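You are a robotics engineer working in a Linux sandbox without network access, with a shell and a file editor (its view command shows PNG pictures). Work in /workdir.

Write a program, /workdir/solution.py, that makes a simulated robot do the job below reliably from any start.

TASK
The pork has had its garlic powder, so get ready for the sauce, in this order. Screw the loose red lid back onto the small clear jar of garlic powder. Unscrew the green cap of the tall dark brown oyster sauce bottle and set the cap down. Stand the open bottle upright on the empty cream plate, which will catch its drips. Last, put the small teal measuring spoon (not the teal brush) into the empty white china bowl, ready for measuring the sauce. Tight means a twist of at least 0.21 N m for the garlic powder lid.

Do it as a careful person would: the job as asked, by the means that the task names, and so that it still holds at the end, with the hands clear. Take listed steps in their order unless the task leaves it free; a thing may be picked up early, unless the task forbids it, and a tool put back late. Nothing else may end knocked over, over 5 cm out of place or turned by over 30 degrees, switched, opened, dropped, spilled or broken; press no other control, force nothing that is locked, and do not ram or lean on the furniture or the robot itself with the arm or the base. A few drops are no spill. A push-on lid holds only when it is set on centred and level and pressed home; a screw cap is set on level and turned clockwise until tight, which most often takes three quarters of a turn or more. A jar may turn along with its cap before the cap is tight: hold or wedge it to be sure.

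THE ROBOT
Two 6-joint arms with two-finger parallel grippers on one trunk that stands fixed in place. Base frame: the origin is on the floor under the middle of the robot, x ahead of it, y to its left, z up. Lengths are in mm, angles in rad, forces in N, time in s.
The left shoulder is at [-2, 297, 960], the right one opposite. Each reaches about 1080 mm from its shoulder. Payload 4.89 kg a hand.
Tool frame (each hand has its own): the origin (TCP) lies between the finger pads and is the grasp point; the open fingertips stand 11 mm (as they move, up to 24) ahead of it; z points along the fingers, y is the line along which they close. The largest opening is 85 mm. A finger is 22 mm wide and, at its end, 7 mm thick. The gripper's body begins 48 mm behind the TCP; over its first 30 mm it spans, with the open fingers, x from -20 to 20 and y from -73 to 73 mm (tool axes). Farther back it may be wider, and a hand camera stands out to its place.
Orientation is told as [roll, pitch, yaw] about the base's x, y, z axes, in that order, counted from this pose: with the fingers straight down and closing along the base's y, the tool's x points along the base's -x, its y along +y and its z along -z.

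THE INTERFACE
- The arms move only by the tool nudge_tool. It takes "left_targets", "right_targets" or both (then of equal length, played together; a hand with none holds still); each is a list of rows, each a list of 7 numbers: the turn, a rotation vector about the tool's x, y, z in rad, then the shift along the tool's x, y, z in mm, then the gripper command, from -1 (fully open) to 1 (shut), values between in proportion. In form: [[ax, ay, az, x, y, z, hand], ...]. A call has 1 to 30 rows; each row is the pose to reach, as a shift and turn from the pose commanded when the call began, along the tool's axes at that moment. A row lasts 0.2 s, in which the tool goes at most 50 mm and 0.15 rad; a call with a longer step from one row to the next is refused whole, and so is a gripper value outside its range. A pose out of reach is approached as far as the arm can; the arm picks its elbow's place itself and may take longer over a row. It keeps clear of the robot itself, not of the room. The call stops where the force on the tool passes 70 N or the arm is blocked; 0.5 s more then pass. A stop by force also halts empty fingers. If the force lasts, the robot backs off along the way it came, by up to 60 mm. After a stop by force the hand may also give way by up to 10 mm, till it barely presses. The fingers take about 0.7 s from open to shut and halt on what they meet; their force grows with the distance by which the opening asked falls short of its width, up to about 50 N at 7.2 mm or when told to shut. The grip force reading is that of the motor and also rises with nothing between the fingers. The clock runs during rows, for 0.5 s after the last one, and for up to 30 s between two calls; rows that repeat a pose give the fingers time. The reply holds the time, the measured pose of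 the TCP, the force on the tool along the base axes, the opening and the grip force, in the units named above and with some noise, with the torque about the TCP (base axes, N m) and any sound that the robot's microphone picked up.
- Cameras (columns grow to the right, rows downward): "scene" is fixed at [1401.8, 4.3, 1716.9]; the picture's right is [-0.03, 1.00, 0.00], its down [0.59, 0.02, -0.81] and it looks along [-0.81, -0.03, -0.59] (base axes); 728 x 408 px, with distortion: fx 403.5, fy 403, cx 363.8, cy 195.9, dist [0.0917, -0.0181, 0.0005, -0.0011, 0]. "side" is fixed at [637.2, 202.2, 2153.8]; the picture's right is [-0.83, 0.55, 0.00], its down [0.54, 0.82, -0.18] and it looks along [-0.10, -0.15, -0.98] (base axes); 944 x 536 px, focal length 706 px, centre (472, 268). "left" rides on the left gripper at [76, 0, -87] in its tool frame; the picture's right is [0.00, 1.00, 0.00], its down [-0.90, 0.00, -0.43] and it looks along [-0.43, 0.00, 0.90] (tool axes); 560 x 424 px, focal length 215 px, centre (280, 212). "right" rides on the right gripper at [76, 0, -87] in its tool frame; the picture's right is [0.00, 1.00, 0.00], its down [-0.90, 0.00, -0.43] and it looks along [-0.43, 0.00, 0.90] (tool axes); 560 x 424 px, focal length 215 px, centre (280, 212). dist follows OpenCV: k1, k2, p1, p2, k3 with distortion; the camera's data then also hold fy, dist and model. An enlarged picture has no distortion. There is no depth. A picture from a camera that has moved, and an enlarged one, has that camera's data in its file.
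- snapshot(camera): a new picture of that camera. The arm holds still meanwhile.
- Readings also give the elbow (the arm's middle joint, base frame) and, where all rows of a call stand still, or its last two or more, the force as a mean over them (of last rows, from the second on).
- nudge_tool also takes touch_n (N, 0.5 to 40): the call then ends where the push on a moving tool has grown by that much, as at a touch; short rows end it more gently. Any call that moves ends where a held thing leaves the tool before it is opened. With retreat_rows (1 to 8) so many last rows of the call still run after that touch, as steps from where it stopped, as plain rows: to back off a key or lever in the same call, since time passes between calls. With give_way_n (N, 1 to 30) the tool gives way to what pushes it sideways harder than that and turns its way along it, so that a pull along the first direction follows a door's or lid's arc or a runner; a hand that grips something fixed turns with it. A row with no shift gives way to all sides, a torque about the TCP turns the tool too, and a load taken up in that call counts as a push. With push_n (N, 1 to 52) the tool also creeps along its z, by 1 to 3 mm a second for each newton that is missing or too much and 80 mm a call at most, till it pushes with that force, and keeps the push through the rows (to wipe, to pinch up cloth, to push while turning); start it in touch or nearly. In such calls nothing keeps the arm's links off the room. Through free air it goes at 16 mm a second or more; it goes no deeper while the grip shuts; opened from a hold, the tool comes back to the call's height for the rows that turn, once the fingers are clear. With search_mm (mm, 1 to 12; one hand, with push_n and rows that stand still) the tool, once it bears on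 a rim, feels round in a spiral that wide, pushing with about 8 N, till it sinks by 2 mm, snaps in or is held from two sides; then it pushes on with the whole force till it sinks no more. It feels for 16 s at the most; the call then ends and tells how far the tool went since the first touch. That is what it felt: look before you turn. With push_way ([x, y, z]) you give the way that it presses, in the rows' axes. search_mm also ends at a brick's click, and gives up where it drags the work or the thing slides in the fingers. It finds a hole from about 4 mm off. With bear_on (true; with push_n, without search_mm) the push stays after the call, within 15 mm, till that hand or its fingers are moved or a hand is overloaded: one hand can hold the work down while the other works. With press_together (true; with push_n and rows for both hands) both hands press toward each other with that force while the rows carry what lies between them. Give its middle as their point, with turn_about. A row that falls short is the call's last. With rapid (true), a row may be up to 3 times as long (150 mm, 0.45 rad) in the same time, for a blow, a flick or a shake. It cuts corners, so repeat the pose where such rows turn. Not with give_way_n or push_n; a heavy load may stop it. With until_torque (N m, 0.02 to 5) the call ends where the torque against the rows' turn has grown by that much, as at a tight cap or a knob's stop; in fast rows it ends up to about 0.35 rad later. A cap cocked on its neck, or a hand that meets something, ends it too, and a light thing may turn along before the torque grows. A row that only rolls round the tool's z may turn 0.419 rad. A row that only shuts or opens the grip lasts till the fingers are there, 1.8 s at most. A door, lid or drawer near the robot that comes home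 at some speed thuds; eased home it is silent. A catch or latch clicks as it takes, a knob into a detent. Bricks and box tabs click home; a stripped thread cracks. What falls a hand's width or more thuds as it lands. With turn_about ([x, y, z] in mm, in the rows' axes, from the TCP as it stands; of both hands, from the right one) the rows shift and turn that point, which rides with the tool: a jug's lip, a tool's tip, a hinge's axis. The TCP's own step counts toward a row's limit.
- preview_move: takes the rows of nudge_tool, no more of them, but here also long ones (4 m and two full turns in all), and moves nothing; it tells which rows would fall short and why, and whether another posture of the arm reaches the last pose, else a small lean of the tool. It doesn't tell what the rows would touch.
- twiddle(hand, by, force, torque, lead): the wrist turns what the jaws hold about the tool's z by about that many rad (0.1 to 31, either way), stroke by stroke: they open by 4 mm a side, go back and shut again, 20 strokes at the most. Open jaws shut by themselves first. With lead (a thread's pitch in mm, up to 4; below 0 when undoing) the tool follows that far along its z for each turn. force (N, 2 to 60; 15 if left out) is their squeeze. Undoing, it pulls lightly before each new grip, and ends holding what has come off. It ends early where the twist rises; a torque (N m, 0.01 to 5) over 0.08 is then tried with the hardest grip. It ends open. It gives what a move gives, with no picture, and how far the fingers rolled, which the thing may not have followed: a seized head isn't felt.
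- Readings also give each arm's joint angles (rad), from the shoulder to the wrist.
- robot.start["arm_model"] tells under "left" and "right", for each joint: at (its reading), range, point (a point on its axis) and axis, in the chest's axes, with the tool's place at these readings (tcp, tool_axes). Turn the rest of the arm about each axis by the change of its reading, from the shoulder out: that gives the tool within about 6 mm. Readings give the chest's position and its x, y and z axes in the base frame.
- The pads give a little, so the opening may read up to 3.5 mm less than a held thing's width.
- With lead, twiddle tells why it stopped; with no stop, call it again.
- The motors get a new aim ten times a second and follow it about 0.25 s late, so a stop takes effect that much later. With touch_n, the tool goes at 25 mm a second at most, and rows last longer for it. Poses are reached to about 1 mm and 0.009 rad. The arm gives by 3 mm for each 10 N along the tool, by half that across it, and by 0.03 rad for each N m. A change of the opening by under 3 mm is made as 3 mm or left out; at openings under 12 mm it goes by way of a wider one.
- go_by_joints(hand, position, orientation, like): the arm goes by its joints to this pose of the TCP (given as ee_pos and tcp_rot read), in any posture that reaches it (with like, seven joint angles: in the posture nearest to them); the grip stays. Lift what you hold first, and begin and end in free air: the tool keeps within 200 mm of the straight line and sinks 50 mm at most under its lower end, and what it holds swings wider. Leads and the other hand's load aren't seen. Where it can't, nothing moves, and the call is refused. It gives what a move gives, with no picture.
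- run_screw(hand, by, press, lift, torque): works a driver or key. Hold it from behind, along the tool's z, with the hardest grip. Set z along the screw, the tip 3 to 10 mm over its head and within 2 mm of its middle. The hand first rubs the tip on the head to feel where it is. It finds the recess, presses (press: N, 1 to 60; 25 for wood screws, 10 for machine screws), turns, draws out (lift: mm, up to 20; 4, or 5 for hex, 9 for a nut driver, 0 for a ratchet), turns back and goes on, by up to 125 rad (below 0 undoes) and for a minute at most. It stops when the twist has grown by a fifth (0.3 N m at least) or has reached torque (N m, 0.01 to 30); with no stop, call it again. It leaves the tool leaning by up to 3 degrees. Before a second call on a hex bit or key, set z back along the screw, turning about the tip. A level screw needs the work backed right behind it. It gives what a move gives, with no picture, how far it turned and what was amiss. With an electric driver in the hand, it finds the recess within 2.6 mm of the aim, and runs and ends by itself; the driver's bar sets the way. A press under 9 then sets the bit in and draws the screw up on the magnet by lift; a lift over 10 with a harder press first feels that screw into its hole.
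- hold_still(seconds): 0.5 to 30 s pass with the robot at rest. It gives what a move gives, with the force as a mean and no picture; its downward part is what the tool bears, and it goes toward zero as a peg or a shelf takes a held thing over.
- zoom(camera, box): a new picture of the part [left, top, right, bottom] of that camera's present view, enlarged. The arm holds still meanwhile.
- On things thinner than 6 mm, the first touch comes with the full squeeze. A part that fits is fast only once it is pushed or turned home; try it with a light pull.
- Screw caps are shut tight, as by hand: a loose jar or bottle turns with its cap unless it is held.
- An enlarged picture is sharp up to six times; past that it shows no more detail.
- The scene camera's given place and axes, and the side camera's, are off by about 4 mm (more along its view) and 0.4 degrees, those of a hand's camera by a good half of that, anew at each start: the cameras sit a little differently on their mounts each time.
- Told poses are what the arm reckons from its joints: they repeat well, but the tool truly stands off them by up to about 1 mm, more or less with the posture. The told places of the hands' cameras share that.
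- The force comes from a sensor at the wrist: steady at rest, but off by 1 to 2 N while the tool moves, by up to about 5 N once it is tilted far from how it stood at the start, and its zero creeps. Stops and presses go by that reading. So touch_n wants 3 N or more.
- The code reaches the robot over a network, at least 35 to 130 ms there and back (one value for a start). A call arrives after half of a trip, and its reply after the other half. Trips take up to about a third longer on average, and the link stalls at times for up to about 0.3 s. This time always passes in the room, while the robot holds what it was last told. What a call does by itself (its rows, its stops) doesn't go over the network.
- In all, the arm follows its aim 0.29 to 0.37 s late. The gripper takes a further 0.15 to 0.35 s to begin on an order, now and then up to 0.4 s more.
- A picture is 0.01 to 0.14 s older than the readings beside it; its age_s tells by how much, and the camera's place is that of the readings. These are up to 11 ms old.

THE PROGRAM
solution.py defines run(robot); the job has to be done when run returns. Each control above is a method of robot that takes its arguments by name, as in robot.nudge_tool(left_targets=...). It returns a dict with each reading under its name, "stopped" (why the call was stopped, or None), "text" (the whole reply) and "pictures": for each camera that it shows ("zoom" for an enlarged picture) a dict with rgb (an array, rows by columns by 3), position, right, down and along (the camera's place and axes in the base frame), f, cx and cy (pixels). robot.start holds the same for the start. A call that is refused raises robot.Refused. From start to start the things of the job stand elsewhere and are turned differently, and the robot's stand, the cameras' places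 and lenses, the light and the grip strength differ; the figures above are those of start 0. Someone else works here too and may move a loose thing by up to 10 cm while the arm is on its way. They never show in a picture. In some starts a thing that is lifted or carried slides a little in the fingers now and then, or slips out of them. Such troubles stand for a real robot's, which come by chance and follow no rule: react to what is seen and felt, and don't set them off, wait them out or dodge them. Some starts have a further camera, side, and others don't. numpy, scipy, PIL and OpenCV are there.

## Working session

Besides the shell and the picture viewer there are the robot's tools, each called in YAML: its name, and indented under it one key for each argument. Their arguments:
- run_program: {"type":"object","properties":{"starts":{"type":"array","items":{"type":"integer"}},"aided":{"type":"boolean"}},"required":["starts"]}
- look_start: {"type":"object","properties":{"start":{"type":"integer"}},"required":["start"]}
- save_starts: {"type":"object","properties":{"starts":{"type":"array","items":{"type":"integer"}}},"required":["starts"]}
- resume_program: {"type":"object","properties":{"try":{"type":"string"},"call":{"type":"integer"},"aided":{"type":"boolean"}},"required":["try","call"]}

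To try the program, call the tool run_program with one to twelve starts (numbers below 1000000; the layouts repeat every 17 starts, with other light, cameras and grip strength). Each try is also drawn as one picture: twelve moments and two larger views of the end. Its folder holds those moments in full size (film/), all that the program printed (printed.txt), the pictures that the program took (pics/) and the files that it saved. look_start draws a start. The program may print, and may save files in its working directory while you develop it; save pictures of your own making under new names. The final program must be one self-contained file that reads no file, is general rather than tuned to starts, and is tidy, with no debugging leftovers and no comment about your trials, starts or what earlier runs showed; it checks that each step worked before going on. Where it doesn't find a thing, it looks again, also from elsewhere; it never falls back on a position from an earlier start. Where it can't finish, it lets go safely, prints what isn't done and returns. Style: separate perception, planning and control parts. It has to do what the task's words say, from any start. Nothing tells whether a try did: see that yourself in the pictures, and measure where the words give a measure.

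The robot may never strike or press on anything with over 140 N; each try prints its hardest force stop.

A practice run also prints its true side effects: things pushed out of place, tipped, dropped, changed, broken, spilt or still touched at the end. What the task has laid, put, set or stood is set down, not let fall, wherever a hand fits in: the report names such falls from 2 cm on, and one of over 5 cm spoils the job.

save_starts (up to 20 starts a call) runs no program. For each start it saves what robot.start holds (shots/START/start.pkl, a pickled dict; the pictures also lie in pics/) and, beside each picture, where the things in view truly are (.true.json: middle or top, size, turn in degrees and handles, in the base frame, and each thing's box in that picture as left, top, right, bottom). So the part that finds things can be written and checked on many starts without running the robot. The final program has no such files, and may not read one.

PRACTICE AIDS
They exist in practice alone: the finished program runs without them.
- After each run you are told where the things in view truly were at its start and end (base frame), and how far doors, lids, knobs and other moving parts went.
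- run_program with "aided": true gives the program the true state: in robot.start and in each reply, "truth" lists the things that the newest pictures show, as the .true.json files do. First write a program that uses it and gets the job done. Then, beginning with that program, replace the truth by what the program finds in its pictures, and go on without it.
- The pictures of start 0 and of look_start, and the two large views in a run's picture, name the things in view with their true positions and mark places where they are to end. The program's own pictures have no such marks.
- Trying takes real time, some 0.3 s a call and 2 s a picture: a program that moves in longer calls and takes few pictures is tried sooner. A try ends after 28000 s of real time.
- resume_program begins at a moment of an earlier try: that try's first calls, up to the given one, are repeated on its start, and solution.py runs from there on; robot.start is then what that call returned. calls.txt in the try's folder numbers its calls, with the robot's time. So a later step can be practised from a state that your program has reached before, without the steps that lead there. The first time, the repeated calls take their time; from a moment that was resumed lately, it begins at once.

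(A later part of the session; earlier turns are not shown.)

```bash
cd /workdir; cat dev/parts/b_see.py
```

```text
# ======================================================================================
# Perception
# ======================================================================================

def redness(rgb):
    return 255 * (rgb[..., 0] - rgb[..., 1]) / (rgb[..., 0] + rgb[..., 1] + 20)


def ruddiness(rgb):
    """Like redness, but alike for a red thing's pale and deep parts."""
    return np.clip(rgb[..., 0] - rgb[..., 1] - np.maximum(rgb[..., 1] - rgb[..., 2], 0), 0, 32)


def greenness(rgb):
    return rgb[..., 1] - rgb[..., 0]


def whiteness(rgb):
    return rgb.min(axis=-1)


def tealness(rgb):
    cyan = np.minimum(rgb[..., 1], rgb[..., 2])
    return np.clip(((cyan - rgb[..., 0]) / np.minimum(cyan + rgb[..., 0] + 40, 300) - 0.06) / 0.12, 0, 1)


def meatiness(rgb):
    """Marks the pink pork, the purple onion and the green scallion."""
    red, green, blue = np.moveaxis(rgb, -1, 0)
    pink = (red > 1.1 * green) & (red < 1.6 * green) & (blue > 0.93 * green) & (red > 130)
    return 1.0 * (pink | ((green > 1.1 * red) & (green > 1.4 * blue) & (green > 110)))


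def gaudiness(rgb):
    return rgb.max(axis=-1) - rgb.min(axis=-1)


class Look:
    """How a thing shows: a colour that falls by some contrast at the outline of a stack of rings.

    rings are (height, radius), the plainest first; inside is the colour's range within the outline;
    bleed is how many pixels the colour spreads past it; usual is the share of it that mostly shows.
    """

    def __init__(self, colour, contrast, inside, rings, squareness=2.0, foot=COUNTER, bleed=0.0, usual=0.9):
        self.colour, self.contrast, self.inside = colour, contrast, inside
        self.foot, self.bleed, self.usual = foot, bleed, usual
        self.top, self.radius = rings[0]
        self.round = squareness == 2.0
        around = heading(np.arange(96) * np.pi / 48)
        around /= np.sum(np.abs(around) ** squareness, axis=1, keepdims=True) ** (1 / squareness)
        self.points = np.concatenate([np.c_[radius * around, np.full(96, z)] for z, radius in rings])


LID_RINGS = [(16, 30.8), (14.8, 32.1), (0, 32.1)]
CAP_RINGS = [(14, 19.9), (13.2, 20.4), (0.3, 20.4)]
LOOSE_LID = Look(redness, 35, (80, 256), LID_RINGS, bleed=1.1)
HELD_LID = Look(ruddiness, 11, (19, 256), LID_RINGS, bleed=2.8)
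SHUT_JAR = Look(redness, 35, (50, 256), LID_RINGS, foot=LID_HOME, bleed=1.1)
OPEN_JAR = Look(whiteness, 40, (50, 256), [(83.4, 33.0), (112, 26.0), (3, 33.0)], squareness=3.17)
LOOSE_CAP = Look(greenness, 15, (12, 75), CAP_RINGS)
SHUT_BOTTLE = Look(greenness, 15, (12, 75), CAP_RINGS, foot=CAP_FOOT)
PLATE = Look(whiteness, 45, (110, 256), [(20, 100.3), (0, 60.0)])
BOWL = Look(whiteness, 35, (90, 256), [(87, 81.8), (60, 75.3), (30, 68.2), (0, 42.0)], usual=0.7)


class View:
    """A picture with its camera; mount is a shift and small turn that corrects the camera's place."""

    def __init__(self, picture, mount=None):
        self.mount = np.zeros(6) if mount is None else mount
        self.rgb = np.asarray(picture["rgb"], np.float32)[..., :3]
        self.position = np.array(picture["position"], float)
        self.axes = np.stack([picture[name] for name in ("right", "down", "along")], axis=1).astype(float)
        self.focal = np.array([picture["f"], picture.get("fy") or picture["f"]], float)
        self.centre = np.array([picture["cx"], picture["cy"]], float) - 0.5
        self.lens = np.zeros(5) if picture.get("dist") is None else np.array(picture["dist"], float)
        self.hidden = np.zeros(self.rgb.shape[:2], np.uint8)
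        self.tints = {}

    def project(self, points, mount=None):
        mount = self.mount if mount is None else mount
        local = (np.asarray(points, float) - self.position) @ self.axes - mount[:3]
        local = local - np.cross(mount[3:], local)
        flat = local[..., :2] / np.maximum(local[..., 2:], 1.0)
        if self.lens.any():
            x, y = flat[..., 0], flat[..., 1]
            r2 = np.minimum(x * x + y * y, 3.0)
            k1, k2, p1, p2, k3 = self.lens[:5]
            gain = 1 + r2 * (k1 + r2 * (k2 + r2 * k3))
            flat = np.stack([x * gain + 2 * p1 * x * y + p2 * (r2 + 2 * x * x),
                             y * gain + p1 * (r2 + 2 * y * y) + 2 * p2 * x * y], axis=-1)
        return flat * self.focal + self.centre

    def scale(self, point):
        """Pixels per mm at a point."""
        return self.focal[0] / max((point - self.position) @ self.axes[:, 2], 1.0)

    def sample(self, colour, pixels):
        """A colour's strength at a table of pixels; nan where the picture does not show them."""
        if colour not in self.tints:
            self.tints[colour] = np.where(self.hidden, np.nan, colour(self.rgb)).astype(np.float32)
        pixels = np.clip(pixels, -9, 9999).astype(np.float32)
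        return cv2.remap(self.tints[colour], pixels[..., 0], pixels[..., 1], cv2.INTER_LINEAR,
                         borderMode=cv2.BORDER_CONSTANT, borderValue=np.nan)

    def hide_fingers(self, pose, opening):
        """Leave out the part of a hand camera's picture that its own gripper covers."""
        spheres = hand_spheres(opening)
        spheres = spheres[(spheres[:, 2] > -75) & (spheres[:, 0] < 40)]
        centres = pose[:3] + spheres[:, :3] @ tool_axes(pose).T
        for pixel, centre, radius in zip(self.project(centres), centres, spheres[:, 3]):
            cv2.circle(self.hidden, tuple(int(value) for value in pixel), int(radius * self.scale(centre)), 1, -1)

    def from_above(self, colour, grid, z):
        """A colour's strength over a grid of places at one height."""
        return self.sample(colour, self.project(np.dstack([grid, np.full(grid.shape[:2], z)])))


class Trace:
    """The edges that one view shows near a thing's expected outline."""

    COUNT = 90

    def __init__(self, view, look, pose, reach):
        self.view, self.scale = view, view.scale(placed(np.array([0.0, 0.0, look.top]), pose))
        self.points, self.normals = self.outline(look, pose)
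        pixels = view.project(placed(self.points, pose))
        step = max(0.4, 0.12 * self.scale)
        half = int(max(reach * self.scale, 2.0) / step) + 6
        offsets = step * np.arange(-half, half + 1)
        lines = pixels[:, None] + offsets[None, :, None] * self.normals[:, None]
        along = 1.5 * step * self.normals[:, None, ::-1] * (1, -1)
        profile = np.mean([view.sample(look.colour, lines + side * along) for side in (-1, 0, 1)], axis=0)
        self.visible = np.isfinite(profile[:, half - 6:half + 7]).all(axis=1)
        fall = -ndimage.gaussian_filter1d(profile, 2.0, axis=1, order=1, truncate=2.5)
        fall = np.nan_to_num(fall)[:, 5:-5] * (1 - 0.4 * (offsets[5:-5] / offsets[-1]) ** 2)
        rows, peak = np.arange(self.COUNT), np.argmax(fall[:, 1:-1], axis=1) + 1
        before, top, after = (fall[rows, peak + side] for side in (-1, 0, 1))
        between = np.clip(0.5 * (before - after) / np.minimum(before - 2 * top + after, -1e-6), -1, 1)
        self.edges = pixels + (offsets[peak + 5] + step * between - look.bleed)[:, None] * self.normals
        self.found = self.visible & (np.nan_to_num(profile[rows, peak] - profile[rows, peak + 10]) > look.contrast)

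    def outline(self, look, pose):
        """Evenly spaced points of the thing that lie on its outline, with outward directions."""
        pixels = self.view.project(placed(look.points, pose))
        hull = cv2.convexHull(pixels.astype(np.float32), returnPoints=False)[:, 0]
        hull = np.r_[hull, hull[0]]
        sides = np.diff(pixels[hull], axis=0)
        ends = np.r_[0.0, np.cumsum(np.linalg.norm(sides, axis=1) + 1e-9)]
        marks = (np.arange(self.COUNT) + 0.5) * ends[-1] / self.COUNT
        points = np.stack([np.interp(marks, ends, look.points[hull, axis]) for axis in range(3)], axis=1)
        return points, unit(sides[np.searchsorted(ends, marks) - 1, ::-1] * (1, -1))

    def misfit(self, pose, mount=None):
        """How far each found edge lies off the outline, in units of what is to be expected."""
        pixels = self.view.project(placed(self.points[self.found], pose), mount)
        off = np.sum((self.edges[self.found] - pixels) * self.normals[self.found], axis=1)
        return off / (0.35 + 0.15 * self.scale)


def softened(misfit):
    """Residuals whose squares grow only slowly, so that stray edges count little."""
    return np.sign(misfit) * np.sqrt(np.log1p(misfit ** 2))


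class Fit:
    """A thing's pose as fitted to its outline in one view."""

    def __init__(self, view, look, guess, reach, freedom=None):
        if freedom is None:
            freedom = np.array([100.0, 100.0, 0.0, 0.0, 0.0, 0.0 if look.round else 3.0])
        self.pose, free = guess.copy(), freedom > 0
        for share in (1.0, 0.6, 0.3, 0.15):
            self.trace = Trace(view, look, self.pose, max(reach * share, 1.2))
            if self.trace.found.sum() < 12:
                break
            slack = max(1.0, 0.25 * reach * share * self.trace.scale / (0.35 + 0.15 * self.trace.scale))
            self.pose[free] = optimize.least_squares(
                self.residuals, self.pose[free], args=(guess, freedom, slack if share > 0.2 else 1.0),
                x_scale=np.array([1, 1, 1, 0.03, 0.03, 0.1])[free], ftol=1e-4, max_nfev=15).x
        agreeing = np.sum(np.abs(self.trace.misfit(self.pose)) < 2.5)
        self.support = agreeing / Trace.COUNT / look.usual
        face = placed(look.points[:96:4] * np.array([0.45, 0.65, 0.85])[:, None, None] ** (1, 1, 0), self.pose)
        colours = view.sample(look.colour, view.project(face))
        low, high = look.inside
        if np.sum((colours > low) & (colours < high)) < 0.3 * np.isfinite(colours).sum():
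            self.support = 0.0

    def residuals(self, values, guess, freedom, slack):
        pose, free = self.pose.copy(), freedom > 0
        pose[free] = values
        return np.r_[softened(self.trace.misfit(pose) / slack), (values - guess[free]) / freedom[free]]


def place_grid(low, high, step):
    return np.stack(np.meshgrid(np.arange(low[0], high[0], step), np.arange(low[1], high[1], step),
                                indexing="ij"), axis=-1)


def peaks(scores, grid, spacing, count):
    """The places of a map's highest separate peaks."""
    cells = np.argwhere((scores == ndimage.maximum_filter(scores, spacing)) & (scores > 0))
    cells = cells[np.argsort(-scores[tuple(cells.T)])[:count]]
    return [grid[tuple(cell)] for cell in cells]


def ring_scores(view, look, grid, step):
    """For each place, how much of a ring of the thing's size shows its colour's fall."""
    colour = view.from_above(look.colour, grid, look.foot + look.top)
    fitting = (colour > look.inside[0]) & (colour < look.inside[1])
    scores = np.zeros(colour.shape)
    for direction in heading(np.arange(20) * np.pi / 10):
        inner, outer = (tuple(np.round(-direction * (look.radius + gap) / step).astype(int)) for gap in (-7, 9))
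        fall = np.roll(colour, inner, (0, 1)) - np.roll(colour, outer, (0, 1))
        scores += np.roll(fitting, inner, (0, 1)) * np.clip(np.nan_to_num(fall) / look.contrast, 0, 1.0) / 20
    return ndimage.gaussian_filter(scores, 1.0)


def fit_anew(view, look, xy, reach):
    """The best fit near a place, for a thing whose turn is not known."""
    yaws = [0.0] if look.round else [0.0, np.pi / 6, np.pi / 3]
    return max((Fit(view, look, make_pose(xy, look.foot, yaw), reach) for yaw in yaws), key=lambda fit: fit.support)


def candidates(look, views, low=WORK_AREA[0], high=WORK_AREA[1], count=5):
    """Places that the views agree may hold a thing, as (support, xy), the best first."""
    step, margin = 4.0, look.radius + 12
    grid = place_grid(np.subtract(low, margin), np.add(high, margin), step)
    inside = np.all((grid >= low) & (grid <= high), axis=-1)
    scores = sum(ring_scores(view, look, grid, step) ** 2 for view in views) * inside
    found = []
    for xy in peaks(scores, grid, 9, count):
        fits = [fit for fit in (fit_anew(view, look, xy, 12.0) for view in views)
                if fit.support > 0.3 and distance(fit.pose, xy) < 18]
        if fits:
            weights = [(fit.support * fit.trace.scale) ** 2 for fit in fits]
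            found.append((sum(fit.support ** 2 for fit in fits),
                          np.average([fit.pose[:2] for fit in fits], axis=0, weights=weights)))
    return sorted(found, key=lambda candidate: -candidate[0])


def spoon_probes():
    """Groups of points, each with whether it lies on the spoon; x runs from head to handle's end."""
    along = np.linspace(-28, 60, 12)
    half_width, height = np.interp(along, [-34, 65], [4.5, 7.0]), np.interp(along, [-34, 65], [12.0, 3.0])
    rim = heading(np.arange(12) * np.pi / 6)

    def head(margin, directions):
        return np.c_[(SPOON_HEAD_RADIUS + margin) * directions + (SPOON_HEAD, 0), np.full(len(directions), 12.0)]

    def handle(margin):
        return np.concatenate([np.c_[along, side * (half_width + margin), height] for side in (-1, 1)])

    return [(head(-4.0, rim), True), (handle(-3.5), True), (head(6.0, rim[rim[:, 0] < 0.6]), False),
            (handle(6.0), False), (np.array([(72.0, 0.0, 3.0), (80.0, 0.0, 3.0)]), False)]


def spoon_match(view, poses):
    """For each pose, how well the view shows a teal spoon lying there, from 0 to 1."""
    match, axes = np.ones(len(poses)), tool_axes(poses) @ FINGERS_DOWN
    for probes, on_spoon in spoon_probes():
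        points = poses[:, None, :3] + np.einsum("nij,kj->nki", axes, probes)
        teal = view.sample(tealness, view.project(points))
        teal = np.nan_to_num(teal, nan=0.4 if on_spoon else 0.1).mean(axis=1)
        match *= teal if on_spoon else (1 - teal) ** 2
    return match


def fit_spoon(view, guess, reach):
    """The spoon's best pose near a guess, as (match, pose)."""
    steps = np.array([(x, y, 0, 0, 0, turn / 45) for x, y, turn in itertools.product(range(-3, 4), repeat=3)])
    pose = guess
    for share in (0.33, 0.16, 0.08):
        poses = pose + steps * max(reach * share, 1.0)
        match = spoon_match(view, poses)
        weights = np.exp((match - match.max()) / 0.03)
        pose = weights @ poses / weights.sum()
    return float(match.max()), pose


def find_spoon(views):
    """The pose in which the views best show the spoon lying on the counter; None if they do not."""
    head = Look(tealness, 0.5, (0.3, 2.0), [(12.0, SPOON_HEAD_RADIUS)])
    grid = place_grid(*WORK_AREA, 4.0)
    yaws, found = np.arange(72) * np.pi / 36, []
    for xy in peaks(sum(ring_scores(view, head, grid, 4.0) ** 2 for view in views), grid, 9, 8):
        poses = np.array([make_pose(xy - SPOON_HEAD * heading(yaw), COUNTER, yaw) for yaw in yaws])
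        guess = poses[np.argmax(sum(spoon_match(view, poses) for view in views))]
        fits = [(*fit_spoon(view, guess, 12.0), view.scale(guess[:3])) for view in views]
        _, pose, _ = max(fits, key=lambda fit: fit[0] ** 2 * fit[2])
        found.append((sum(match ** 2 for match, _, _ in fits), pose))
    support, pose = max(found, key=lambda candidate: candidate[0], default=(0.0, None))
    return pose if support > 0.15 else None


def find_pork_bowl(views):
    """The big bowl's place: roughly from the heap in it, then from its faint rim."""
    step = 6.0
    grid = place_grid(np.subtract(WORK_AREA[0], 170), WORK_AREA[1], step)
    out = np.linalg.norm(place_grid((-156, -156), (157, 157), step), axis=-1)
    heap, around = out < 118, (out > 130) & (out < 156)
    kernel = (heap / heap.sum() - 0.5 * around / around.sum()).astype(np.float32)
    scores = 0.0
    for view in views:
        meat = np.nan_to_num(view.from_above(meatiness, grid, COUNTER + 105))
        meat = cv2.morphologyEx(meat, cv2.MORPH_CLOSE, np.ones((5, 5)))
        scores += np.maximum(cv2.filter2D(meat, -1, kernel), 0) ** 2
    if scores.max() < 0.15:
        return None
    xy = peaks(scores, grid, 9, 1)[0]
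    rim = Look(whiteness, 12, (-1, 256), [(PORK_BOWL_HEIGHT, PORK_BOWL_RADIUS)], usual=1.0)
    fits = [Fit(view, rim, make_pose(xy, COUNTER), 20.0) for view in views]
    weights = [1e-3] + [(fit.support > 0.4) * (fit.support * fit.trace.scale) ** 2 for fit in fits]
    return np.average([xy] + [fit.pose[:2] for fit in fits], axis=0, weights=weights)


def find_brush(views, spoon):
    """Where the views agree that something teal stands up from the counter."""
    grid = place_grid(np.subtract(WORK_AREA[0], 60), WORK_AREA[1], 3.0)
    scores = 0.0
    for height in (70, 90, 110):
        votes = 0.0
        for view in views:
            teal = view.from_above(tealness, grid, COUNTER + height)
            near = ndimage.maximum_filter(np.nan_to_num(teal), 5) > 0.9
            votes += 1.0 * near - 0.6 * (np.isfinite(teal) & ~near)
        scores += ndimage.maximum_filter(np.maximum(votes - 1.0, 0), 9)
    scores *= (scores > 0.7) & (np.linalg.norm(grid - spoon[:2], axis=-1) > 100)
    return next(iter(peaks(ndimage.gaussian_filter(scores, 2.0), grid, 25, 1)), None)


def find_band(views, near, foot, reach=130.0):
    """An upright bottle's place, by the green band round its neck; None if it does not show."""
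    grid = place_grid(near - reach, near + reach, 2.0)
    scores = 0.0
    for view in views:
        facing = np.arctan2(*np.moveaxis(view.position[:2] - grid, -1, 0)[::-1])

        def green(rise, radius, turns):
            level = np.full(facing.shape, foot + BAND_LEVEL + rise)
            points = [np.dstack([grid + radius * heading(facing + turn), level]) for turn in turns]
            return np.mean([np.abs(view.sample(greenness, view.project(row)) - 55) < 43 for row in points], axis=0)

        turns = np.linspace(-1.1, 1.1, 7)
        scores += (green(0, BAND_RADIUS, turns) * (1 - green(-22, 29, turns)) * (1 - green(24, 21, turns[2:5]))
                   * (1 - green(0, BAND_RADIUS + 9, (-1.6, 1.6)))) ** 2
    scores = ndimage.gaussian_filter(scores, 1.5)
    return peaks(scores, grid, 9, 1)[0] if scores.max() > 0.3 else None


def teal_area(view, xy, z, inner, outer):
    """How many square mm of teal show in a level ring round a place."""
    grid = place_grid(xy - outer, xy + outer, 2.0)
    out = np.linalg.norm(grid - xy, axis=-1)
    return 4.0 * np.sum((view.from_above(tealness, grid, z) > 0.7) & (out >= inner) & (out <= outer))


def is_bare(view, xy, radius):
    """Whether a view shows nothing coloured on the counter round a place."""
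    colours = view.from_above(gaudiness, place_grid(xy - radius, xy + radius, 3.0), COUNTER)
    return np.mean(colours < 75) > 0.97


def calibrate(series, mount):
    """The camera mount that makes each series of fits of one thing agree, and the things' poses."""
    spread = np.array([3.0, 3.0, 3.0, 0.004, 0.004, 0.004])

    def poses(values):
        changes = values[6:].reshape(-1, 3)
        return [fits[-1].pose + (x, y, 0, 0, 0, 0.02 * turn) for fits, (x, y, turn) in zip(series, changes)]

    def residuals(values, slack):
        misfits = [0.35 * softened(fit.trace.misfit(pose, values[:6] * spread) / slack)
                   for fits, pose in zip(series, poses(values)) for fit in fits]
        return np.concatenate([values[:6], 0.02 * values[6:], *misfits])

    values = np.r_[mount / spread, np.zeros(3 * len(series))]
    for slack in (15.0, 2.0):
        values = optimize.least_squares(residuals, values, args=(slack,)).x
    return values[:6] * spread, poses(values)


class Sight:
    """Takes pictures and keeps the things' places up to date."""

    SURE = 0.6

    def __init__(self, link):
        self.link, self.places = link, {}
        self.looks = {"lid": LOOSE_LID, "bottle": SHUT_BOTTLE, "jar": OPEN_JAR, "plate": PLATE, "bowl": BOWL}
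        self.mount, self.series = np.zeros(6), []
        pictures = link.readings["pictures"]
        self.fixed = [camera for camera in ("scene", "side") if camera in pictures]
        self.overviews = [self.view(camera, pictures[camera]) for camera in ("left", "right") if camera in pictures]
        self.first_view, self.first_pose = self.take("right"), link.pose("right")

    def view(self, camera, picture):
        view = View(picture, self.mount if camera == "right" else None)
        if camera in ("left", "right"):
            view.hide_fingers(self.link.pose(camera), self.link.gap(camera))
        return view

    def take(self, camera):
        return self.view(camera, self.link.call("snapshot", camera=camera)["pictures"][camera])

    def take_all(self):
        return [self.take(camera) for camera in ["right"] + self.fixed]

    def close_up(self, point, radius):
        """An enlarged view of the right camera round a point, or its whole view."""
        pose, lens = self.link.pose("right"), copy.copy(self.first_view)
        turn = tool_axes(pose) @ tool_axes(self.first_pose).T
        lens.position, lens.axes = pose[:3] + turn @ (lens.position - self.first_pose[:3]), turn @ lens.axes
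        size = np.array(lens.hidden.shape[::-1], float)
        half = max(radius * lens.scale(point), size[1] / 12) * size / size[1]
        if half[1] > 0.4 * size[1]:
            return self.take("right")
        middle = np.clip(lens.project(point), half, size - half)
        box = [int(value) for value in np.r_[middle - half, middle + half]]
        return self.view("right", self.link.call("zoom", camera="right", box=box)["pictures"]["zoom"])

    def occupied(self, xy, name):
        """Whether another thing stands where a thing would have to be."""
        return any(distance(xy, self.places[other]) < self.looks[name].radius + look.radius - 30
                   for other, look in self.looks.items() if other != name and other in self.places)

    def find(self, name, views, near=None):
        """Note where the views show a thing, if they do, anywhere or near a place."""
        area = WORK_AREA if near is None else (near - 130, near + 130)
        found = candidates(self.looks[name], views, *area, count=5 if near is None else 2)
        found = [(support, xy) for support, xy in found if not self.occupied(xy, name)]
        if not found or found[0][0] < self.SURE:
            return False
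        if near is None or distance(found[0][1], near) > 12:
            self.places[name] = found[0][1]
        return True

    def watch(self):
        """Take new pictures and follow whatever has been moved."""
        views = self.take_all()
        for name in self.looks:
            self.find(name, views, self.places.get(name))
        return views

    def calibrated(self):
        return any(len(fits) > 2 for _, fits in self.series)

    def measure(self, name, calibrating=False, sure=SURE):
        """A thing's pose from an enlarged view of its known place; None if it is not there."""
        look, xy = self.looks[name], self.places[name]
        view = self.close_up(np.r_[xy, look.foot + look.top], look.radius + 24)
        rough = fit_anew(view, look, xy, 14.0)
        fit = Fit(view, look, rough.pose, 4.0, np.array([99, 99, 6, 0, 0, 0 if look.round else 1.0]))
        if fit.support < sure or fit.pose[2] < look.foot - 14:
            return None
        if abs(fit.pose[2] - look.foot) < 9:
            fit.pose[2] = look.foot
            fit.pose[:2] = optimize.least_squares(
                lambda xy: softened(fit.trace.misfit(np.r_[xy, fit.pose[2:]]) / 6), rough.pose[:2]).x
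            if calibrating:
                self.learn(look, fit)
        self.places[name] = fit.pose[:2].copy()
        return fit.pose

    def learn(self, look, fit):
        """Refine the right camera's mount by one more fit, unless the thing has moved meanwhile."""
        earlier = [fits for known, fits in self.series[-1:] if known is look and distance(fits[-1].pose, fit.pose) < 16]
        if earlier:
            earlier[0].append(fit)
        else:
            self.series.append((look, [fit]))
        self.mount[:], poses = calibrate([fits for _, fits in self.series], self.mount)
        fit.pose = poses[-1]

    def held_lid(self, hold):
        """How the lid now lies in the right hand, given how it lay; None if it does not show."""
        tool = self.link.pose("right")
        expected = hold.thing(tool)
        view = self.close_up(raised(expected, LID_HEIGHT / 2)[:3], LID_RADIUS + 20)
        loose = Fit(view, HELD_LID, expected, 10.0, np.array([20, 20, 6, 0.15, 0.15, 0]))
        if loose.support < 0.4:
            return None
        if abs(loose.pose[2] - expected[2]) > 2.5 or np.linalg.norm(loose.pose[3:5] - tool[3:5]) > 0.06:
            return Hold(tool, loose.pose)
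        return Hold(tool, Fit(view, HELD_LID, make_pose(loose.pose, expected[2], 0.0, tool[3:5]), 3.0).pose)
```

```bash
cd /workdir; cat dev/parts/c_plan.py; cat dev/build.py; cat dev/seg.sh; ls dev dev/parts runs
```

```text
# ======================================================================================
# Planning
# ======================================================================================

def disc_spheres(radius, height):
    ring = (radius - height / 2) * heading(np.arange(12) * np.pi / 6)
    return np.c_[ring, np.full(12, height / 2), np.full(12, height / 2 + 1)]


LID_SPHERES = disc_spheres(LID_RADIUS, LID_HEIGHT)
CAP_SPHERES = disc_spheres(CAP_RADIUS, CAP_HEIGHT)
BOTTLE_SPHERES = np.r_[disc_spheres(BOTTLE_RADIUS, 16.0), [(0, 0, z, BOTTLE_RADIUS + 1) for z in range(45, 270, 25)]]
SPOON_SPHERES = np.array([(SPOON_HEAD, 0, 10, 16)] + [(x, 0, 5, 8) for x in range(-30, 62, 10)], float)
SPOON_CONTACTS = np.array([(SPOON_HEAD - SPOON_HEAD_RADIUS, 0, 12), (SPOON_HEAD, 0, 0), (SPOON_END, 0, 1)], float)


def nestled(points):
    """The level shift and the height at which a long thing's points lie deepest in the white bowl."""
    shifts = np.outer(np.arange(-30, 31, 3.0), unit(points[-1, :2] - points[0, :2]))
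    out = np.linalg.norm(points[:, :2] + shifts[:, None], axis=-1)
    heights = np.max(np.interp(out, *BOWL_INSIDE) - points[:, 2], axis=1)
    return shifts[np.argmin(heights)], heights.min()


class ArmModel:
    """Where an arm's links lie for given tool poses, elbow up and wrist as at the start."""

    LINK_RADIUS = 44.0
    ROLL_LIMIT = 2.9

    def __init__(self, model, chest):
        points = np.array(model["point"], float) + chest
        normal, wrist_axis = np.array(model["axis"][1]), np.array(model["axis"][5])

        def span(a, b):
            return np.linalg.norm(np.cross(points[b] - points[a], normal))

        self.base = points[0]
        self.upper, self.fore = span(1, 3), span(3, 4)
        self.fore_offset = (points[4] - self.base) @ normal
        self.wrist_offset = (points[5] - self.base) @ normal
        self.wrist_length = abs((points[6] - points[5]) @ wrist_axis)
        self.tool_length = (np.array(model["tcp"]) + chest - points[5]) @ np.array(model["tool_axes"][2])

    def azimuth(self, wrist):
        out = wrist[..., :2] - self.base[:2]
        sine = self.wrist_offset / np.maximum(np.linalg.norm(out, axis=-1), 150.0)
        return np.arctan2(out[..., 1], out[..., 0]) - np.arcsin(sine)

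    def links(self, poses, axes):
        """Points along wrist and forearm for each pose, and whether the pose is within reach."""
        along = axes[:, :, 2]
        wrist3 = poses[:, :3] - self.tool_length * along
        azimuth = self.azimuth(wrist3)
        forward = np.c_[heading(azimuth), np.zeros(len(poses))]
        normal = np.c_[heading(azimuth + np.pi / 2), np.zeros(len(poses))]
        across = np.cross(along, normal)
        wrist2 = wrist3 - self.wrist_length * unit(across)
        wrist1 = wrist2 + (self.fore_offset - self.wrist_offset) * normal
        out, up = np.sum((wrist1 - self.base) * forward, axis=1), wrist1[:, 2] - self.base[2]
        span = np.hypot(out, up)
        cosine = (self.upper ** 2 + span ** 2 - self.fore ** 2) / (2 * self.upper * span)
        rise = (np.arctan2(up, out) + np.arccos(np.clip(cosine, -1, 1)))[:, None]
        elbow = (self.base + self.fore_offset * normal
                 + self.upper * (np.cos(rise) * forward + np.sin(rise) * (0.0, 0.0, 1.0)))
        points = [wrist3 + (wrist2 - wrist3) * share for share in np.arange(0.25, 1.3, 0.25)]
        points += [wrist2 + (wrist1 - wrist2) * share for share in np.arange(0.2, 1.3, 0.2)]
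        points += [wrist1 + (elbow - wrist1) * share for share in np.arange(0.1, 0.8, 0.1)]
        reachable = ((span < self.upper + self.fore - 9) & (span > 230) & (out > 60)
                     & (np.linalg.norm(across, axis=1) > 0.3)
                     & (np.abs(poses[:, 5] - azimuth) < self.ROLL_LIMIT))
        return np.stack(points, axis=1), reachable


class Planner:
    """Chooses poses and routes for one arm that keep it clear of the things on the counter."""

    UNREACHABLE = -1000.0
    ROOMY = 15.0

    def __init__(self, model, chest, places):
        self.arm = ArmModel(model, chest)
        self.places = places

    def room(self, centres, radii, ignore=()):
        """The distance of each sphere from the nearest known solid."""
        room = np.full(centres.shape[:-1], np.inf)
        height = centres[..., 2] - COUNTER
        for name, stack in SOLIDS.items():
            place = self.places.get(name)
            if place is None or name in ignore:
                continue
            out = np.hypot(centres[..., 0] - place[0], centres[..., 1] - place[1])
            for foot, top, outer, inner in stack:
                beside = np.maximum(out - outer, inner - out) if inner else out - outer
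                beyond = np.maximum(foot - height, height - top)
                outside = np.hypot(np.maximum(beside, 0), np.maximum(beyond, 0))
                room = np.minimum(room, outside + np.minimum(np.maximum(beside, beyond), 0))
        return room - radii

    def clearance(self, poses, opening, load=None, ignore=()):
        """The least room round hand, load and arm at each pose."""
        poses = np.atleast_2d(poses)
        axes = tool_axes(poses)
        spheres = hand_spheres(opening) if load is None else np.r_[hand_spheres(opening), load]
        centres = poses[:, None, :3] + np.einsum("nij,kj->nki", axes, spheres[:, :3])
        links, reachable = self.arm.links(poses, axes)
        room = np.minimum(self.room(centres, spheres[:, 3], ignore).min(axis=1),
                          self.room(links, self.arm.LINK_RADIUS).min(axis=1))
        room = np.minimum(room, links[:, :, 2].min(axis=1) - self.arm.LINK_RADIUS - COUNTER - 30)
        return np.where(reachable, room, self.UNREACHABLE)

    def path_clearance(self, waypoints, opening, load=None, ignore=()):
        legs = [poses_between(a, b, 12.0, 0.12) for a, b in zip(waypoints, waypoints[1:])]
        return float(self.clearance(np.concatenate(legs), opening, load, ignore).min())

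    def best(self, options, opening, load=None, ignore=(), enough=ROOMY):
        """Of (cost, waypoints) options the cheapest with enough room, else the roomiest."""
        roomiest = (self.UNREACHABLE, None)
        for _, waypoints in sorted(options, key=lambda option: option[0]):
            if self.clearance(np.array(waypoints[1:]), opening, load, ignore).min() <= roomiest[0]:
                continue
            room = self.path_clearance(waypoints, opening, load, ignore)
            if room >= enough:
                return waypoints
            if room > roomiest[0]:
                roomiest = (room, waypoints)
        return roomiest[1] if roomiest[0] > 0 else None

    def route(self, start, goal, opening, load=None, ignore=()):
        """Waypoints after start that lead to goal, as low and as short as there is room for."""
        ends = self.clearance([start, goal], opening, load, ignore)
        if ends[1] == self.UNREACHABLE:
            return None
        enough = min([self.ROOMY] + [room - 1.0 for room in ends if room > self.UNREACHABLE])
        options = [(0.0, [start, goal])]
        level = max(start[2], goal[2])
        detours = [np.zeros(2)] + [reach * heading(angle) for reach in (50, 110, 190)
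                                   for angle in np.arange(8) * np.pi / 4]
        for rise, detour, share in itertools.product((0, 40, 100, 180, 260), detours, (0.5, 0.0, 1.0)):
            first, last = raised(start, level + rise - start[2]), raised(goal, level + rise - goal[2])
            via = first + share * (last - first)
            via[:2] = (first[:2] + last[:2]) / 2 + detour
            cost = 1 + 2.5 * rise + np.linalg.norm(detour) + 60 * abs(share - 0.5)
            options += [(cost, [start, first, via, last, goal]), (cost + 15, [start, first, via, goal]),
                        (cost + 30, [start, raised(via, -abs(goal[2] - start[2]) / 2), goal])]
        waypoints = self.best(options, opening, load, ignore, enough)
        return None if waypoints is None else waypoints[1:]

    def yaws(self, xy):
        """Spins of a downward tool that the wrist allows over a place."""
        middle = float(self.arm.azimuth(np.asarray(xy, float)))
        return middle + np.arange(-2.8, 2.81, 0.1)

    def descent(self, xy, top, bottom, opening, near_yaw):
        """The upper and lower pose of a straight way down over a place."""
        options = [(abs(yaw - near_yaw), [make_pose(xy, top, yaw), make_pose(xy, bottom, yaw)])
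                   for yaw in self.yaws(xy)]
        return self.best(options, opening, enough=25.0)

    def put_down(self, places, hold, opening, load):
        """The way down that sets a load on the counter at the first of some places with room."""
        options = [(rank + abs(yaw - self.arm.azimuth(xy)), [hold.level(xy, COUNTER + rise, yaw) for rise in (25, 0)])
                   for rank, xy in enumerate(places) for yaw in self.yaws(xy)[::4]]
        return self.best(options, opening, load)

    def viewpoint(self, xy, stations, opening, near_yaw, load=None):
        """A downward pose by a place; stations are (height, way to the place on the camera's side)."""
        options = []
        for rank, (z, ahead) in enumerate(stations):
            for yaw in self.yaws(xy)[::2]:
                pose = make_pose(xy + ahead * heading(yaw), z, yaw)
                options.append((abs(yaw - near_yaw) + 2.0 * rank, [pose, pose]))
        found = self.best(options, opening, load, enough=22.0)
        return None if found is None else found[0]

    def outlook(self, xy, z, back=0.0):
        """A pose that looks out over a place from the arm's side, leaning if it lies far off."""
        azimuth = float(self.arm.azimuth(np.asarray(xy, float)))
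        options = []
        for rise, lean, further in itertools.product((0, 60, 130), (0.25, 0.4, 0.6), (0, 50, 110)):
            pose = make_pose(xy - (back + further) * heading(azimuth), z + rise, azimuth,
                             lean_toward(heading(azimuth), lean))
            options.append((rise + 150 * lean + further, [pose, pose]))
        found = self.best(options, WIDE_OPEN, enough=25.0)
        return None if found is None else found[0]

    def half_turn(self, xy, heights, near_yaw):
        """Two poses over a place, half a turn apart, with room for the turn between them."""
        options = [(abs(yaw - near_yaw) + 3.0 * rank, [make_pose(xy, z, yaw + turn), make_pose(xy, z, yaw)])
                   for rank, z in enumerate(heights) for yaw in self.yaws(xy)[::2] for turn in (-2.9, 2.9)]
        options = [option for option in options if self.clearance(option[1][0], WIDE_OPEN)[0] > 0]
        return self.best(options, WIDE_OPEN, enough=20.0)

    def stroke(self, xy, z, opening, longest, ignore):
        """The widest range of spins (low, high) with room for the hand over a lid."""
        yaws = self.yaws(xy)
        room = self.clearance([make_pose(xy, z, yaw) for yaw in yaws], opening, ignore=ignore)
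        for margin, least in ((14.0, 1.2), (9.0, 0.7), (5.0, 0.4), (1.0, 0.2)):
            labels, count = ndimage.label(room >= margin)
            runs = [yaws[labels == label] for label in range(1, count + 1)]
            widest = max(runs, key=len, default=[0.0])
            if widest[-1] - widest[0] >= least:
                middle, half = (widest[0] + widest[-1]) / 2, min(longest, widest[-1] - widest[0]) / 2
                return middle - half, middle + half
        return None

    def side_grasp(self, xy, z, later):
        """The way in to a bottle from the side, camera below, in a grasp that also reaches a later place."""
        azimuth = float(self.arm.azimuth(xy))
        options = []
        for turn in np.arange(-0.8, 0.81, 0.1):
            grasp = make_pose(xy, z, azimuth + turn, lean_toward(heading(azimuth + turn), 1.13))
            if self.clearance(np.r_[later, z + 35, grasp[3:]], WIDE_OPEN, ignore=("bottle",))[0] > 0:
                options.append((abs(turn - 0.1), [drawn_back(grasp, 110), grasp]))
        return self.best(options, WIDE_OPEN, ignore=("bottle",), enough=20.0)

    def spoon_grasp(self, spoon, opening, near_yaw):
        """The way in to the spoon's handle in the plainest grasp with room, and by how much it turns the spoon."""
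        middle, direction = float(self.arm.azimuth(spoon[:2])), heading(spoon[5])
        flip, askew, along, pitch, roll = np.array(list(itertools.product(
            (np.pi, 0.0), np.linspace(-0.3, 0.3, 5), (-22.0, -15.0, -10.0, 0.0, 12.0, 24.0),
            np.linspace(-0.75, 0.75, 11), np.linspace(-0.48, 0.48, 13)))).T
        yaws = middle + wrapped(spoon[5] + flip + askew - middle)
        grasps = np.c_[spoon[:2] + np.outer(along, direction), np.full(len(yaws), COUNTER + 1),
                       np.outer(pitch, lean_toward(direction, 1.0)) + np.outer(roll, direction), yaws]
        ahead = tool_axes(grasps)[:, :, 2]
        grasps[:, :3] -= fingertip_reach(0) * ahead
        rooms = np.min([self.clearance(grasps - np.c_[way * ahead, 0 * ahead], opening)
                        for way in (0, 25, 50, 75)], axis=0)
        finger_edge = along - FINGER_WIDTH / 2 * (1 / np.cos(pitch) + np.tan(pitch))
        over_head = np.maximum(SPOON_HEAD + SPOON_HEAD_RADIUS - 2 - finger_edge, 0)
        costs = (1.5 * np.abs(askew) + 0.005 * np.abs(along + 12) + np.abs(pitch) + 0.03 * np.abs(yaws - near_yaw)
                 + np.abs(roll) * (2 + 0.12 * (along + 22)) + 0.12 * (over_head - np.minimum(rooms, 14.0))
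                 + 1.5 * (np.abs(pitch) > 0.7) + 1.5 * (np.abs(roll) > 0.35))
        best = np.argmin(np.where(rooms > 0, costs, np.inf))
        if rooms[best] <= 0:
            return None
        return drawn_back(grasps[best], 75), grasps[best], askew[best]

    def spoon_release(self, bowl, hold, opening, near_yaw):
        """The way down that brings the held spoon to lie as deep in the bowl as it can."""
        middle, lows, costs = float(self.arm.azimuth(bowl)), [], []
        for yaw, lean, swing in itertools.product(self.yaws(bowl)[::3], np.arange(0, 0.8, 0.12), (0.0, -0.7, 0.7)):
            tool = make_pose(bowl, COUNTER, yaw, lean_toward(heading(middle + swing), lean))
            spoon = hold.thing(tool)
            shift, height = nestled(placed(SPOON_CONTACTS, spoon) - spoon[:3])
            lows.append(shifted(tool, np.r_[bowl + shift, COUNTER + height] - spoon[:3]))
            costs.append(0.05 * height + lean + 0.1 * abs(yaw - near_yaw))
        lows = np.array(lows)
        rooms = np.min([self.clearance(raised(lows, rise), opening) for rise in (0, 30, 60, BOWL_RIM)], axis=0)
        best = np.argmin(np.array(costs) - 0.15 * np.minimum(rooms, 12.0))
        return (raised(lows[best], BOWL_RIM), lows[best]) if rooms[best] > 0 else None
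import sys,glob
src=''.join(open(f).read() for f in sorted(glob.glob('/workdir/dev/parts/*.py')))
for f in sys.argv[1:]: src+=open(f'/workdir/dev/{f}.py').read()
open('/workdir/solution.py','w').write(src.rstrip('\n')+'\n')
compile(src,'solution','exec')
#!/bin/bash
echo == $1; grep -v "egg roll" /workdir/runs/$1/log.txt | awk -v a="[$2]" -v b="[$3]" 'index($0,a){f=1} index($0,b){f=0} f' | grep -v snapshot | cut -c1-${4:-230} | sed -e "s/'mount.*//" -e 's/truth oyster sauce//' -e 's/truth garlic powder//' -e 's/(right hand)//' -e 's/(left hand)//'
dev:
build.py
collect.py
data.py
dev_run.py
e1.py
e2.py
e3.py
e4.py
e5.py
e6.py
env.py
exp1.py
hooks.py
jumps.py
kin.py
layouts.py
lib0.py
mont.py
p.sh
parts
seg.sh
sol_017.py
sol_018.py
summ.py
t_band.py
t_boff.py
t_cal.py
t_coarse.py
t_cup.py
t_h2.py
t_held.py
t_held2.py
t_held3.py
t_held4.py
t_lidroom.py
t_pl.py
t_pl2.py
t_rand.py
t_red.py
t_shot.py
t_show.py
t_slides.py
t_sp.py
t_sp2.py
t_spg.py
t_tune.py
trouble.py
tuned.pkl
x_tight.py

dev/parts:
a_head.py
b_see.py
c_plan.py
d_ctl.py
e_job.py

runs:
002_start0
003_start0
004_start0
005_start0
006_start0
007_start0
008_start0
009_start0
010_start6
010_start7
011_start6
011_start7
012_start17
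012_start18
012_start19
012_start20
012_start21
012_start22
012_start23
012_start24
012_start25
013_start17
014_start17
015_start17
016_start17
016_start18
016_start19
016_start20
017_start18
017_start23
017_start24
017_start25
017_start26
017_start29
018_start27
018_start28
018_start30
018_start31
018_start32
018_start33
018_start34
018_start36
018_start37
018_start38
018_start39
018_start48
019_start100
019_start101
019_start102
019_start103
019_start104
019_start105
019_start106
019_start107
019_start108
019_start109
019_start110
019_start111
020_start51
020_start52
020_start53
020_start54
020_start55
020_start56
020_start58
020_start60
020_start62
020_start64
020_start65
020_start66
021_start68
021_start69
021_start70
021_start71
021_start72
021_start73
021_start74
021_start75
021_start76
021_start77
021_start78
021_start80
022_start85
022_start86
022_start87
022_start88
022_start89
022_start90
022_start91
022_start92
022_start93
022_start94
022_start95
022_start97
023_start87
```

```bash
cd /workdir; dev/seg.sh 022_start87 20 48 330; cat dev/exp1.py; cat dev/hooks.py
```

```text
== 022_start87
  [20] t28.8 r n5 p[660.8 -110.0 979.0] r[0.002 0.0 0.677] F[0.6 0.0 0.1] T[-0.02 0.07 0.01] g85.1/0.0   
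  [21] zoom right measure lid
## measure ('lid', ([ 660.65, -109.19,  914.  ,    0.  ,    0.  ,    0.  ]), 'sup', 0.9, 'truth', ([ 660., -110.,  922.]), 
  [22] t32.0 r n12 p[660.8 -110.0 933.8] r[0.002 0.0 0.677] F[0.3 0.2 0.2] T[-0.05 0.04 0.02] g85.1/0.0 {'touch_n': 5.0}  
  [23] t34.5 r n1 p[660.8 -110.0 933.9] r[0.0 0.0 0.677] F[0.4 0.1 0.4] T[-0.03 0.05 0.02] g63.6/56.5   
      lid [660.0, -110.0, 922.0] -> [660.0, -110.0, 944.0] {'yaw': 90.0, 'tilt': 0}
  [24] t35.6 r n2 p[660.8 -110.0 956.2] r[0.0 0.0 0.677] F[0.5 0.0 -0.3] T[-0.01 0.1 -0.01] g63.6/56.8   
      lid [660.0, -110.0, 944.0] -> [581.0, -133.0, 1070.0] {'yaw': 36.0, 'tilt': 0}
  [25] t37.8 r n7 p[581.5 -133.2 1074.9] r[0.002 0.0 -0.262] F[0.6 0.3 -0.6] T[-0.06 0.07 0.01] g63.6/56.3   
  [26] zoom right measure jar
## measure ('jar', ([ 518.09, -115.39,  914.  ,    0.  ,    0.  ,    1.67]), 'sup', 1.11, 'truth', ([ 517., -116.,  970.]), 
  [27] zoom right held_lid 
## held_lid (([-1.75, -0.25, 14.92]), ([ -0.31,   5.36, -57.05]), 'sup', 0.62, 'lid', ([ 583.13, -133.87, 1059.98]), ([ 581., -133., 1070.]))
      lid [581.0, -133.0, 1070.0] -> [517.0, -119.0, 1053.0] {'yaw': 98.0, 'tilt': 6}
  [28] t40.8 r n9 p[517.6 -119.0 1052.8] r[0.096 -0.005 0.84] F[0.5 -0.1 -0.4] T[0.0 0.06 0.02] g63.1/55.4   
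  [29] zoom right held_lid 
## held_lid (([-1.2 ,  0.17,  7.94]), ([ -0.55,   0.07, -57.3 ]), 'sup', 0.77, 'lid', ([ 517.74, -117.46, 1044.92]), ([ 517., -119., 1053.]))
      lid [517.0, -119.0, 1053.0] -> [517.0, -118.0, 1039.0] {'yaw': 98.0, 'tilt': 1}
  [30] t42.3 r n3 p[517.2 -117.3 1038.5] r[0.001 -0.014 0.839] F[0.4 0.0 0.4] T[-0.01 0.03 0.01] g63.1/54.9   
  [31] t43.8 r n4 p[517.2 -117.3 1038.8] r[0.001 -0.014 0.839] F[0.6 0.1 0.5] T[-0.03 0.08 0.02] g63.1/54.6   
      lid [517.0, -118.0, 1039.0] -> [517.0, -118.0, 1034.0] {'yaw': 98.0, 'tilt': 1}
  [32] t45.2 r n6 p[517.5 -117.1 1033.4] r[0.003 -0.014 0.839] F[0.0 -0.3 1.1] T[-0.03 0.01 0.01] g63.1/55.0 {'touch_n': 4.0} row 4 : touch 
  [33] t46.7 r n4 p[517.4 -116.8 1033.2] r[0.004 -0.011 0.839] F[-0.3 -0.6 7.4] T[0.12 0.15 0.02] g63.1/55.4   
## contact_side [-0.42  0.91]
      lid [517.0, -117.0, 1034.0] -> [517.0, -118.0, 1042.0] {'yaw': 98.0, 'tilt': 1}
  [34] t48.0 r n3 p[517.4 -117.4 1041.0] r[-0.002 -0.01 0.84] F[0.1 0.1 -0.4] T[-0.03 0.0 -0.01] g63.1/54.7   
  [35] zoom right held_lid 
## held_lid (([-1.27,  0.  ,  7.94]), ([ -0. ,   0. , -57.3]), 'sup', 0.77, 'lid', ([ 518.31, -116.4 , 1033.07]), ([ 517., -118., 1042.]))
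  [36] t49.1 r n1 p[517.3 -116.2 1039.1] r[-0.002 0.003 0.84] F[0.3 -0.5 -0.1] T[0.08 0.04 0.0] g63.1/55.3   
  [37] t50.7 r n4 p[517.3 -116.2 1039.1] r[-0.002 0.003 0.84] F[0.1 -0.4 0.1] T[0.06 0.0 0.0] g63.1/55.3   
      lid [517.0, -117.0, 1040.0] -> [517.0, -117.0, 1026.0] {'yaw': 98.0, 'tilt': 0}
  [38] t52.5 r n6 p[517.1 -116.0 1025.0] r[-0.002 0.003 0.84] F[0.5 -0.5 0.7] T[0.06 0.07 0.01] g63.1/55.6 {'touch_n': 4.0} row 6 : touch 
  [39] t53.6 r n2 p[517.2 -115.8 1024.6] r[-0.003 0.0 0.84] F[-2.5 -2.1 19.6] T[0.07 0.18 -0.01] g63.1/55.3   
  [40] t54.5 r n1 p[517.3 -115.8 1024.6] r[-0.003 0.0 0.84] F[-2.2 -2.1 19.3] T[0.08 0.16 -0.01] g63.1/55.7   
  [41] t55.5 r n4 p[517.2 -115.6 1025.1] r[-0.005 -0.005 0.829] F[1.2 -0.3 1.7] T[0.06 0.1 -0.02] g63.1/55.2 {'until_torque': 0.15} row 2 : the torque grew by the amount asked 
## turn (True, 1)
  [42] t56.6 r n2 p[517.5 -115.6 1024.6] r[-0.003 -0.004 0.832] F[-2.1 -2.2 21.5] T[0.01 0.11 -0.02] g63.1/55.3   
  [43] t58.1 r n4 p[518.6 -115.3 1024.5] r[-0.002 -0.007 1.138] F[-0.4 -0.1 22.3] T[0.04 0.06 -0.3] g63.1/55.8   
## turn (False, -17)
  [44] t59.3 r n2 p[517.8 -115.6 1024.9] r[0.004 -0.002 1.148] F[1.9 0.3 1.6] T[-0.04 0.02 0.0] g63.1/55.1   
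  [45] t60.6 r n1 p[517.7 -115.4 1024.1] r[0.004 -0.002 1.148] F[0.5 -0.1 -0.1] T[0.0 0.06 0.0] g77.7/0.0   
  [46] t62.5 r n6 p[518.2 -114.4 1035.6] r[0.0 0.002 0.445] F[0.2 -0.9 -0.1] T[0.12 0.01 0.01] g77.7/0.1   
  [47] t65.0 r n1 p[518.4 -114.7 1035.8] r[0.0 0.002 0.445] F[0.5 -1.3 2.3] T[0.11 0.07 0.02] g64.0/57.0   

def run(robot):
    spy=Spy(robot); link=Link(spy); h=Hand(link,'right',None); h.opening=0
    xy=np.array([517.4,-115.6]); yaw=h.told[5]
    def P(z,yaw): return make_pose(xy,z,yaw)
    h.go(P(1025.5,yaw),5); h.grip(77); h.go(P(1035.7,yaw+1.0)); h.grip(0); yaw+=1.0
    h.go(P(1035.7-9.5,yaw),5)
    for k in range(4):
        st=h.play([P(1035.7-9.5,y) for y in np.linspace(yaw,yaw-0.5,6)[1:]],until_torque=0.15); yaw=h.told[5]
        log('truth',spy.truth.get('garlic powder jar'),spy.truth.get('garlic powder lid'))
        if st: break
    log('back')
    for k in range(5):
        st=h.play([P(1035.7-9.5,y) for y in np.linspace(yaw,yaw+0.5,6)[1:]]); yaw=h.told[5]
        log('truth',spy.truth.get('garlic powder jar',{}).get('yaw'),spy.truth.get('garlic powder lid',{}).get('yaw'))
    h.go(P(1035.7,yaw),5); h.go(P(1055.7,yaw),5); link.call('snapshot',camera='scene')
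    print(open('log.txt').read())


# ---------------- development hooks (never in the final program) ----------------
import json as _json, pickle as _pickle, os as _os
_LOG=open('log.txt','w')
def log(*a): print(*a,file=_LOG,flush=True)
class Spy:
    def __init__(s, robot, verbose=True):
        s.r=robot; s.start=robot.start; s.Refused=robot.Refused; s.truth={}; s.n=0; s.verbose=verbose; s.tag=''; s.shots=[]; s.last=robot.start; s.src=''
        s._note(robot.start)
        s.keep('start',robot.start)
    def _note(s,rep):
        for x in rep.get('truth') or []:
            o=s.truth.get(x['name']); s.truth[x['name']]=x
            if o and 'centre' in o and x['name'] not in('egg roll','carrot piece') and (np.linalg.norm(np.subtract(o['centre'],x['centre']))>2.5 or abs((o.get('tilt') or 0)-(x.get('tilt') or 0))>1.5): log('     truth',x['name'],o['centre'],'->',x['centre'],{k:v for k,v in x.items() if k in('tilt','yaw')})
    def keep(s,tag,rep):
        for c,p in rep['pictures'].items():
            q={k:v for k,v in p.items() if k!='rgb'}
            name=f'shot_{s.n:03d}_{c}.jpg'
            q.update(tag=tag,call=s.n,cam=c,src=getattr(s,'src',c) if c=='zoom' else c,truth=dict(s.truth),readings={k:v for k,v in getattr(s,'last',s.start).items() if k.startswith(('left_','right_'))},hash=int(p['rgb'].astype(np.int64).sum()))
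            s.shots.append(q)
        _pickle.dump(s.shots,open('shots.pkl','wb'))
    def __getattr__(s,name):
        f=getattr(s.r,name)
        def g(**kw):
            rep=f(**kw); s.n+=1; s._note(rep)
            if 'left_ee_pos' in rep: s.last=rep
            if name in('snapshot','zoom'):
                s.src=kw['camera']; s.keep(s.tag,rep)
                if s.verbose: log(f'  [{s.n}] {name} {kw["camera"]} {s.tag}')
            elif s.verbose and 'left_ee_pos' in rep:
                h='left' if 'left_targets' in kw else 'right'
                o={k:v for k,v in kw.items() if not k.endswith('targets')}
                st=(rep['stopped'] or '').replace('the force on the tool changed by as much as was asked','touch').split('; the commanded')[0].replace('stopped in ','')
                extra=[l for l in rep['text'].split('\n') if not l.startswith(('left','right','chest','t:','stopped'))]
                log(f'  [{s.n}] t{rep["t"]} {h[0]} n{len(kw.get(h+"_targets",[]))} p{rep[h+"_ee_pos"]} r{rep[h+"_tcp_rot"]} F{rep[h+"_ft_force"]} T{rep[h+"_ft_torque"]} g{rep[h+"_finger_gap"]}/{rep[h+"_grip_force"]}'.replace(', ',' '),o or '',st,extra or '')
            return rep
        return g
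TN={'jar':'garlic powder jar','lid':'garlic powder lid','bottle':'oyster sauce bottle','cap':'oyster sauce cap','plate':'flowered plate','bowl':'white bowl','spoon':'teal measuring spoon','pork bowl':'frosted glass bowl','brush':'teal pastry brush'}
```

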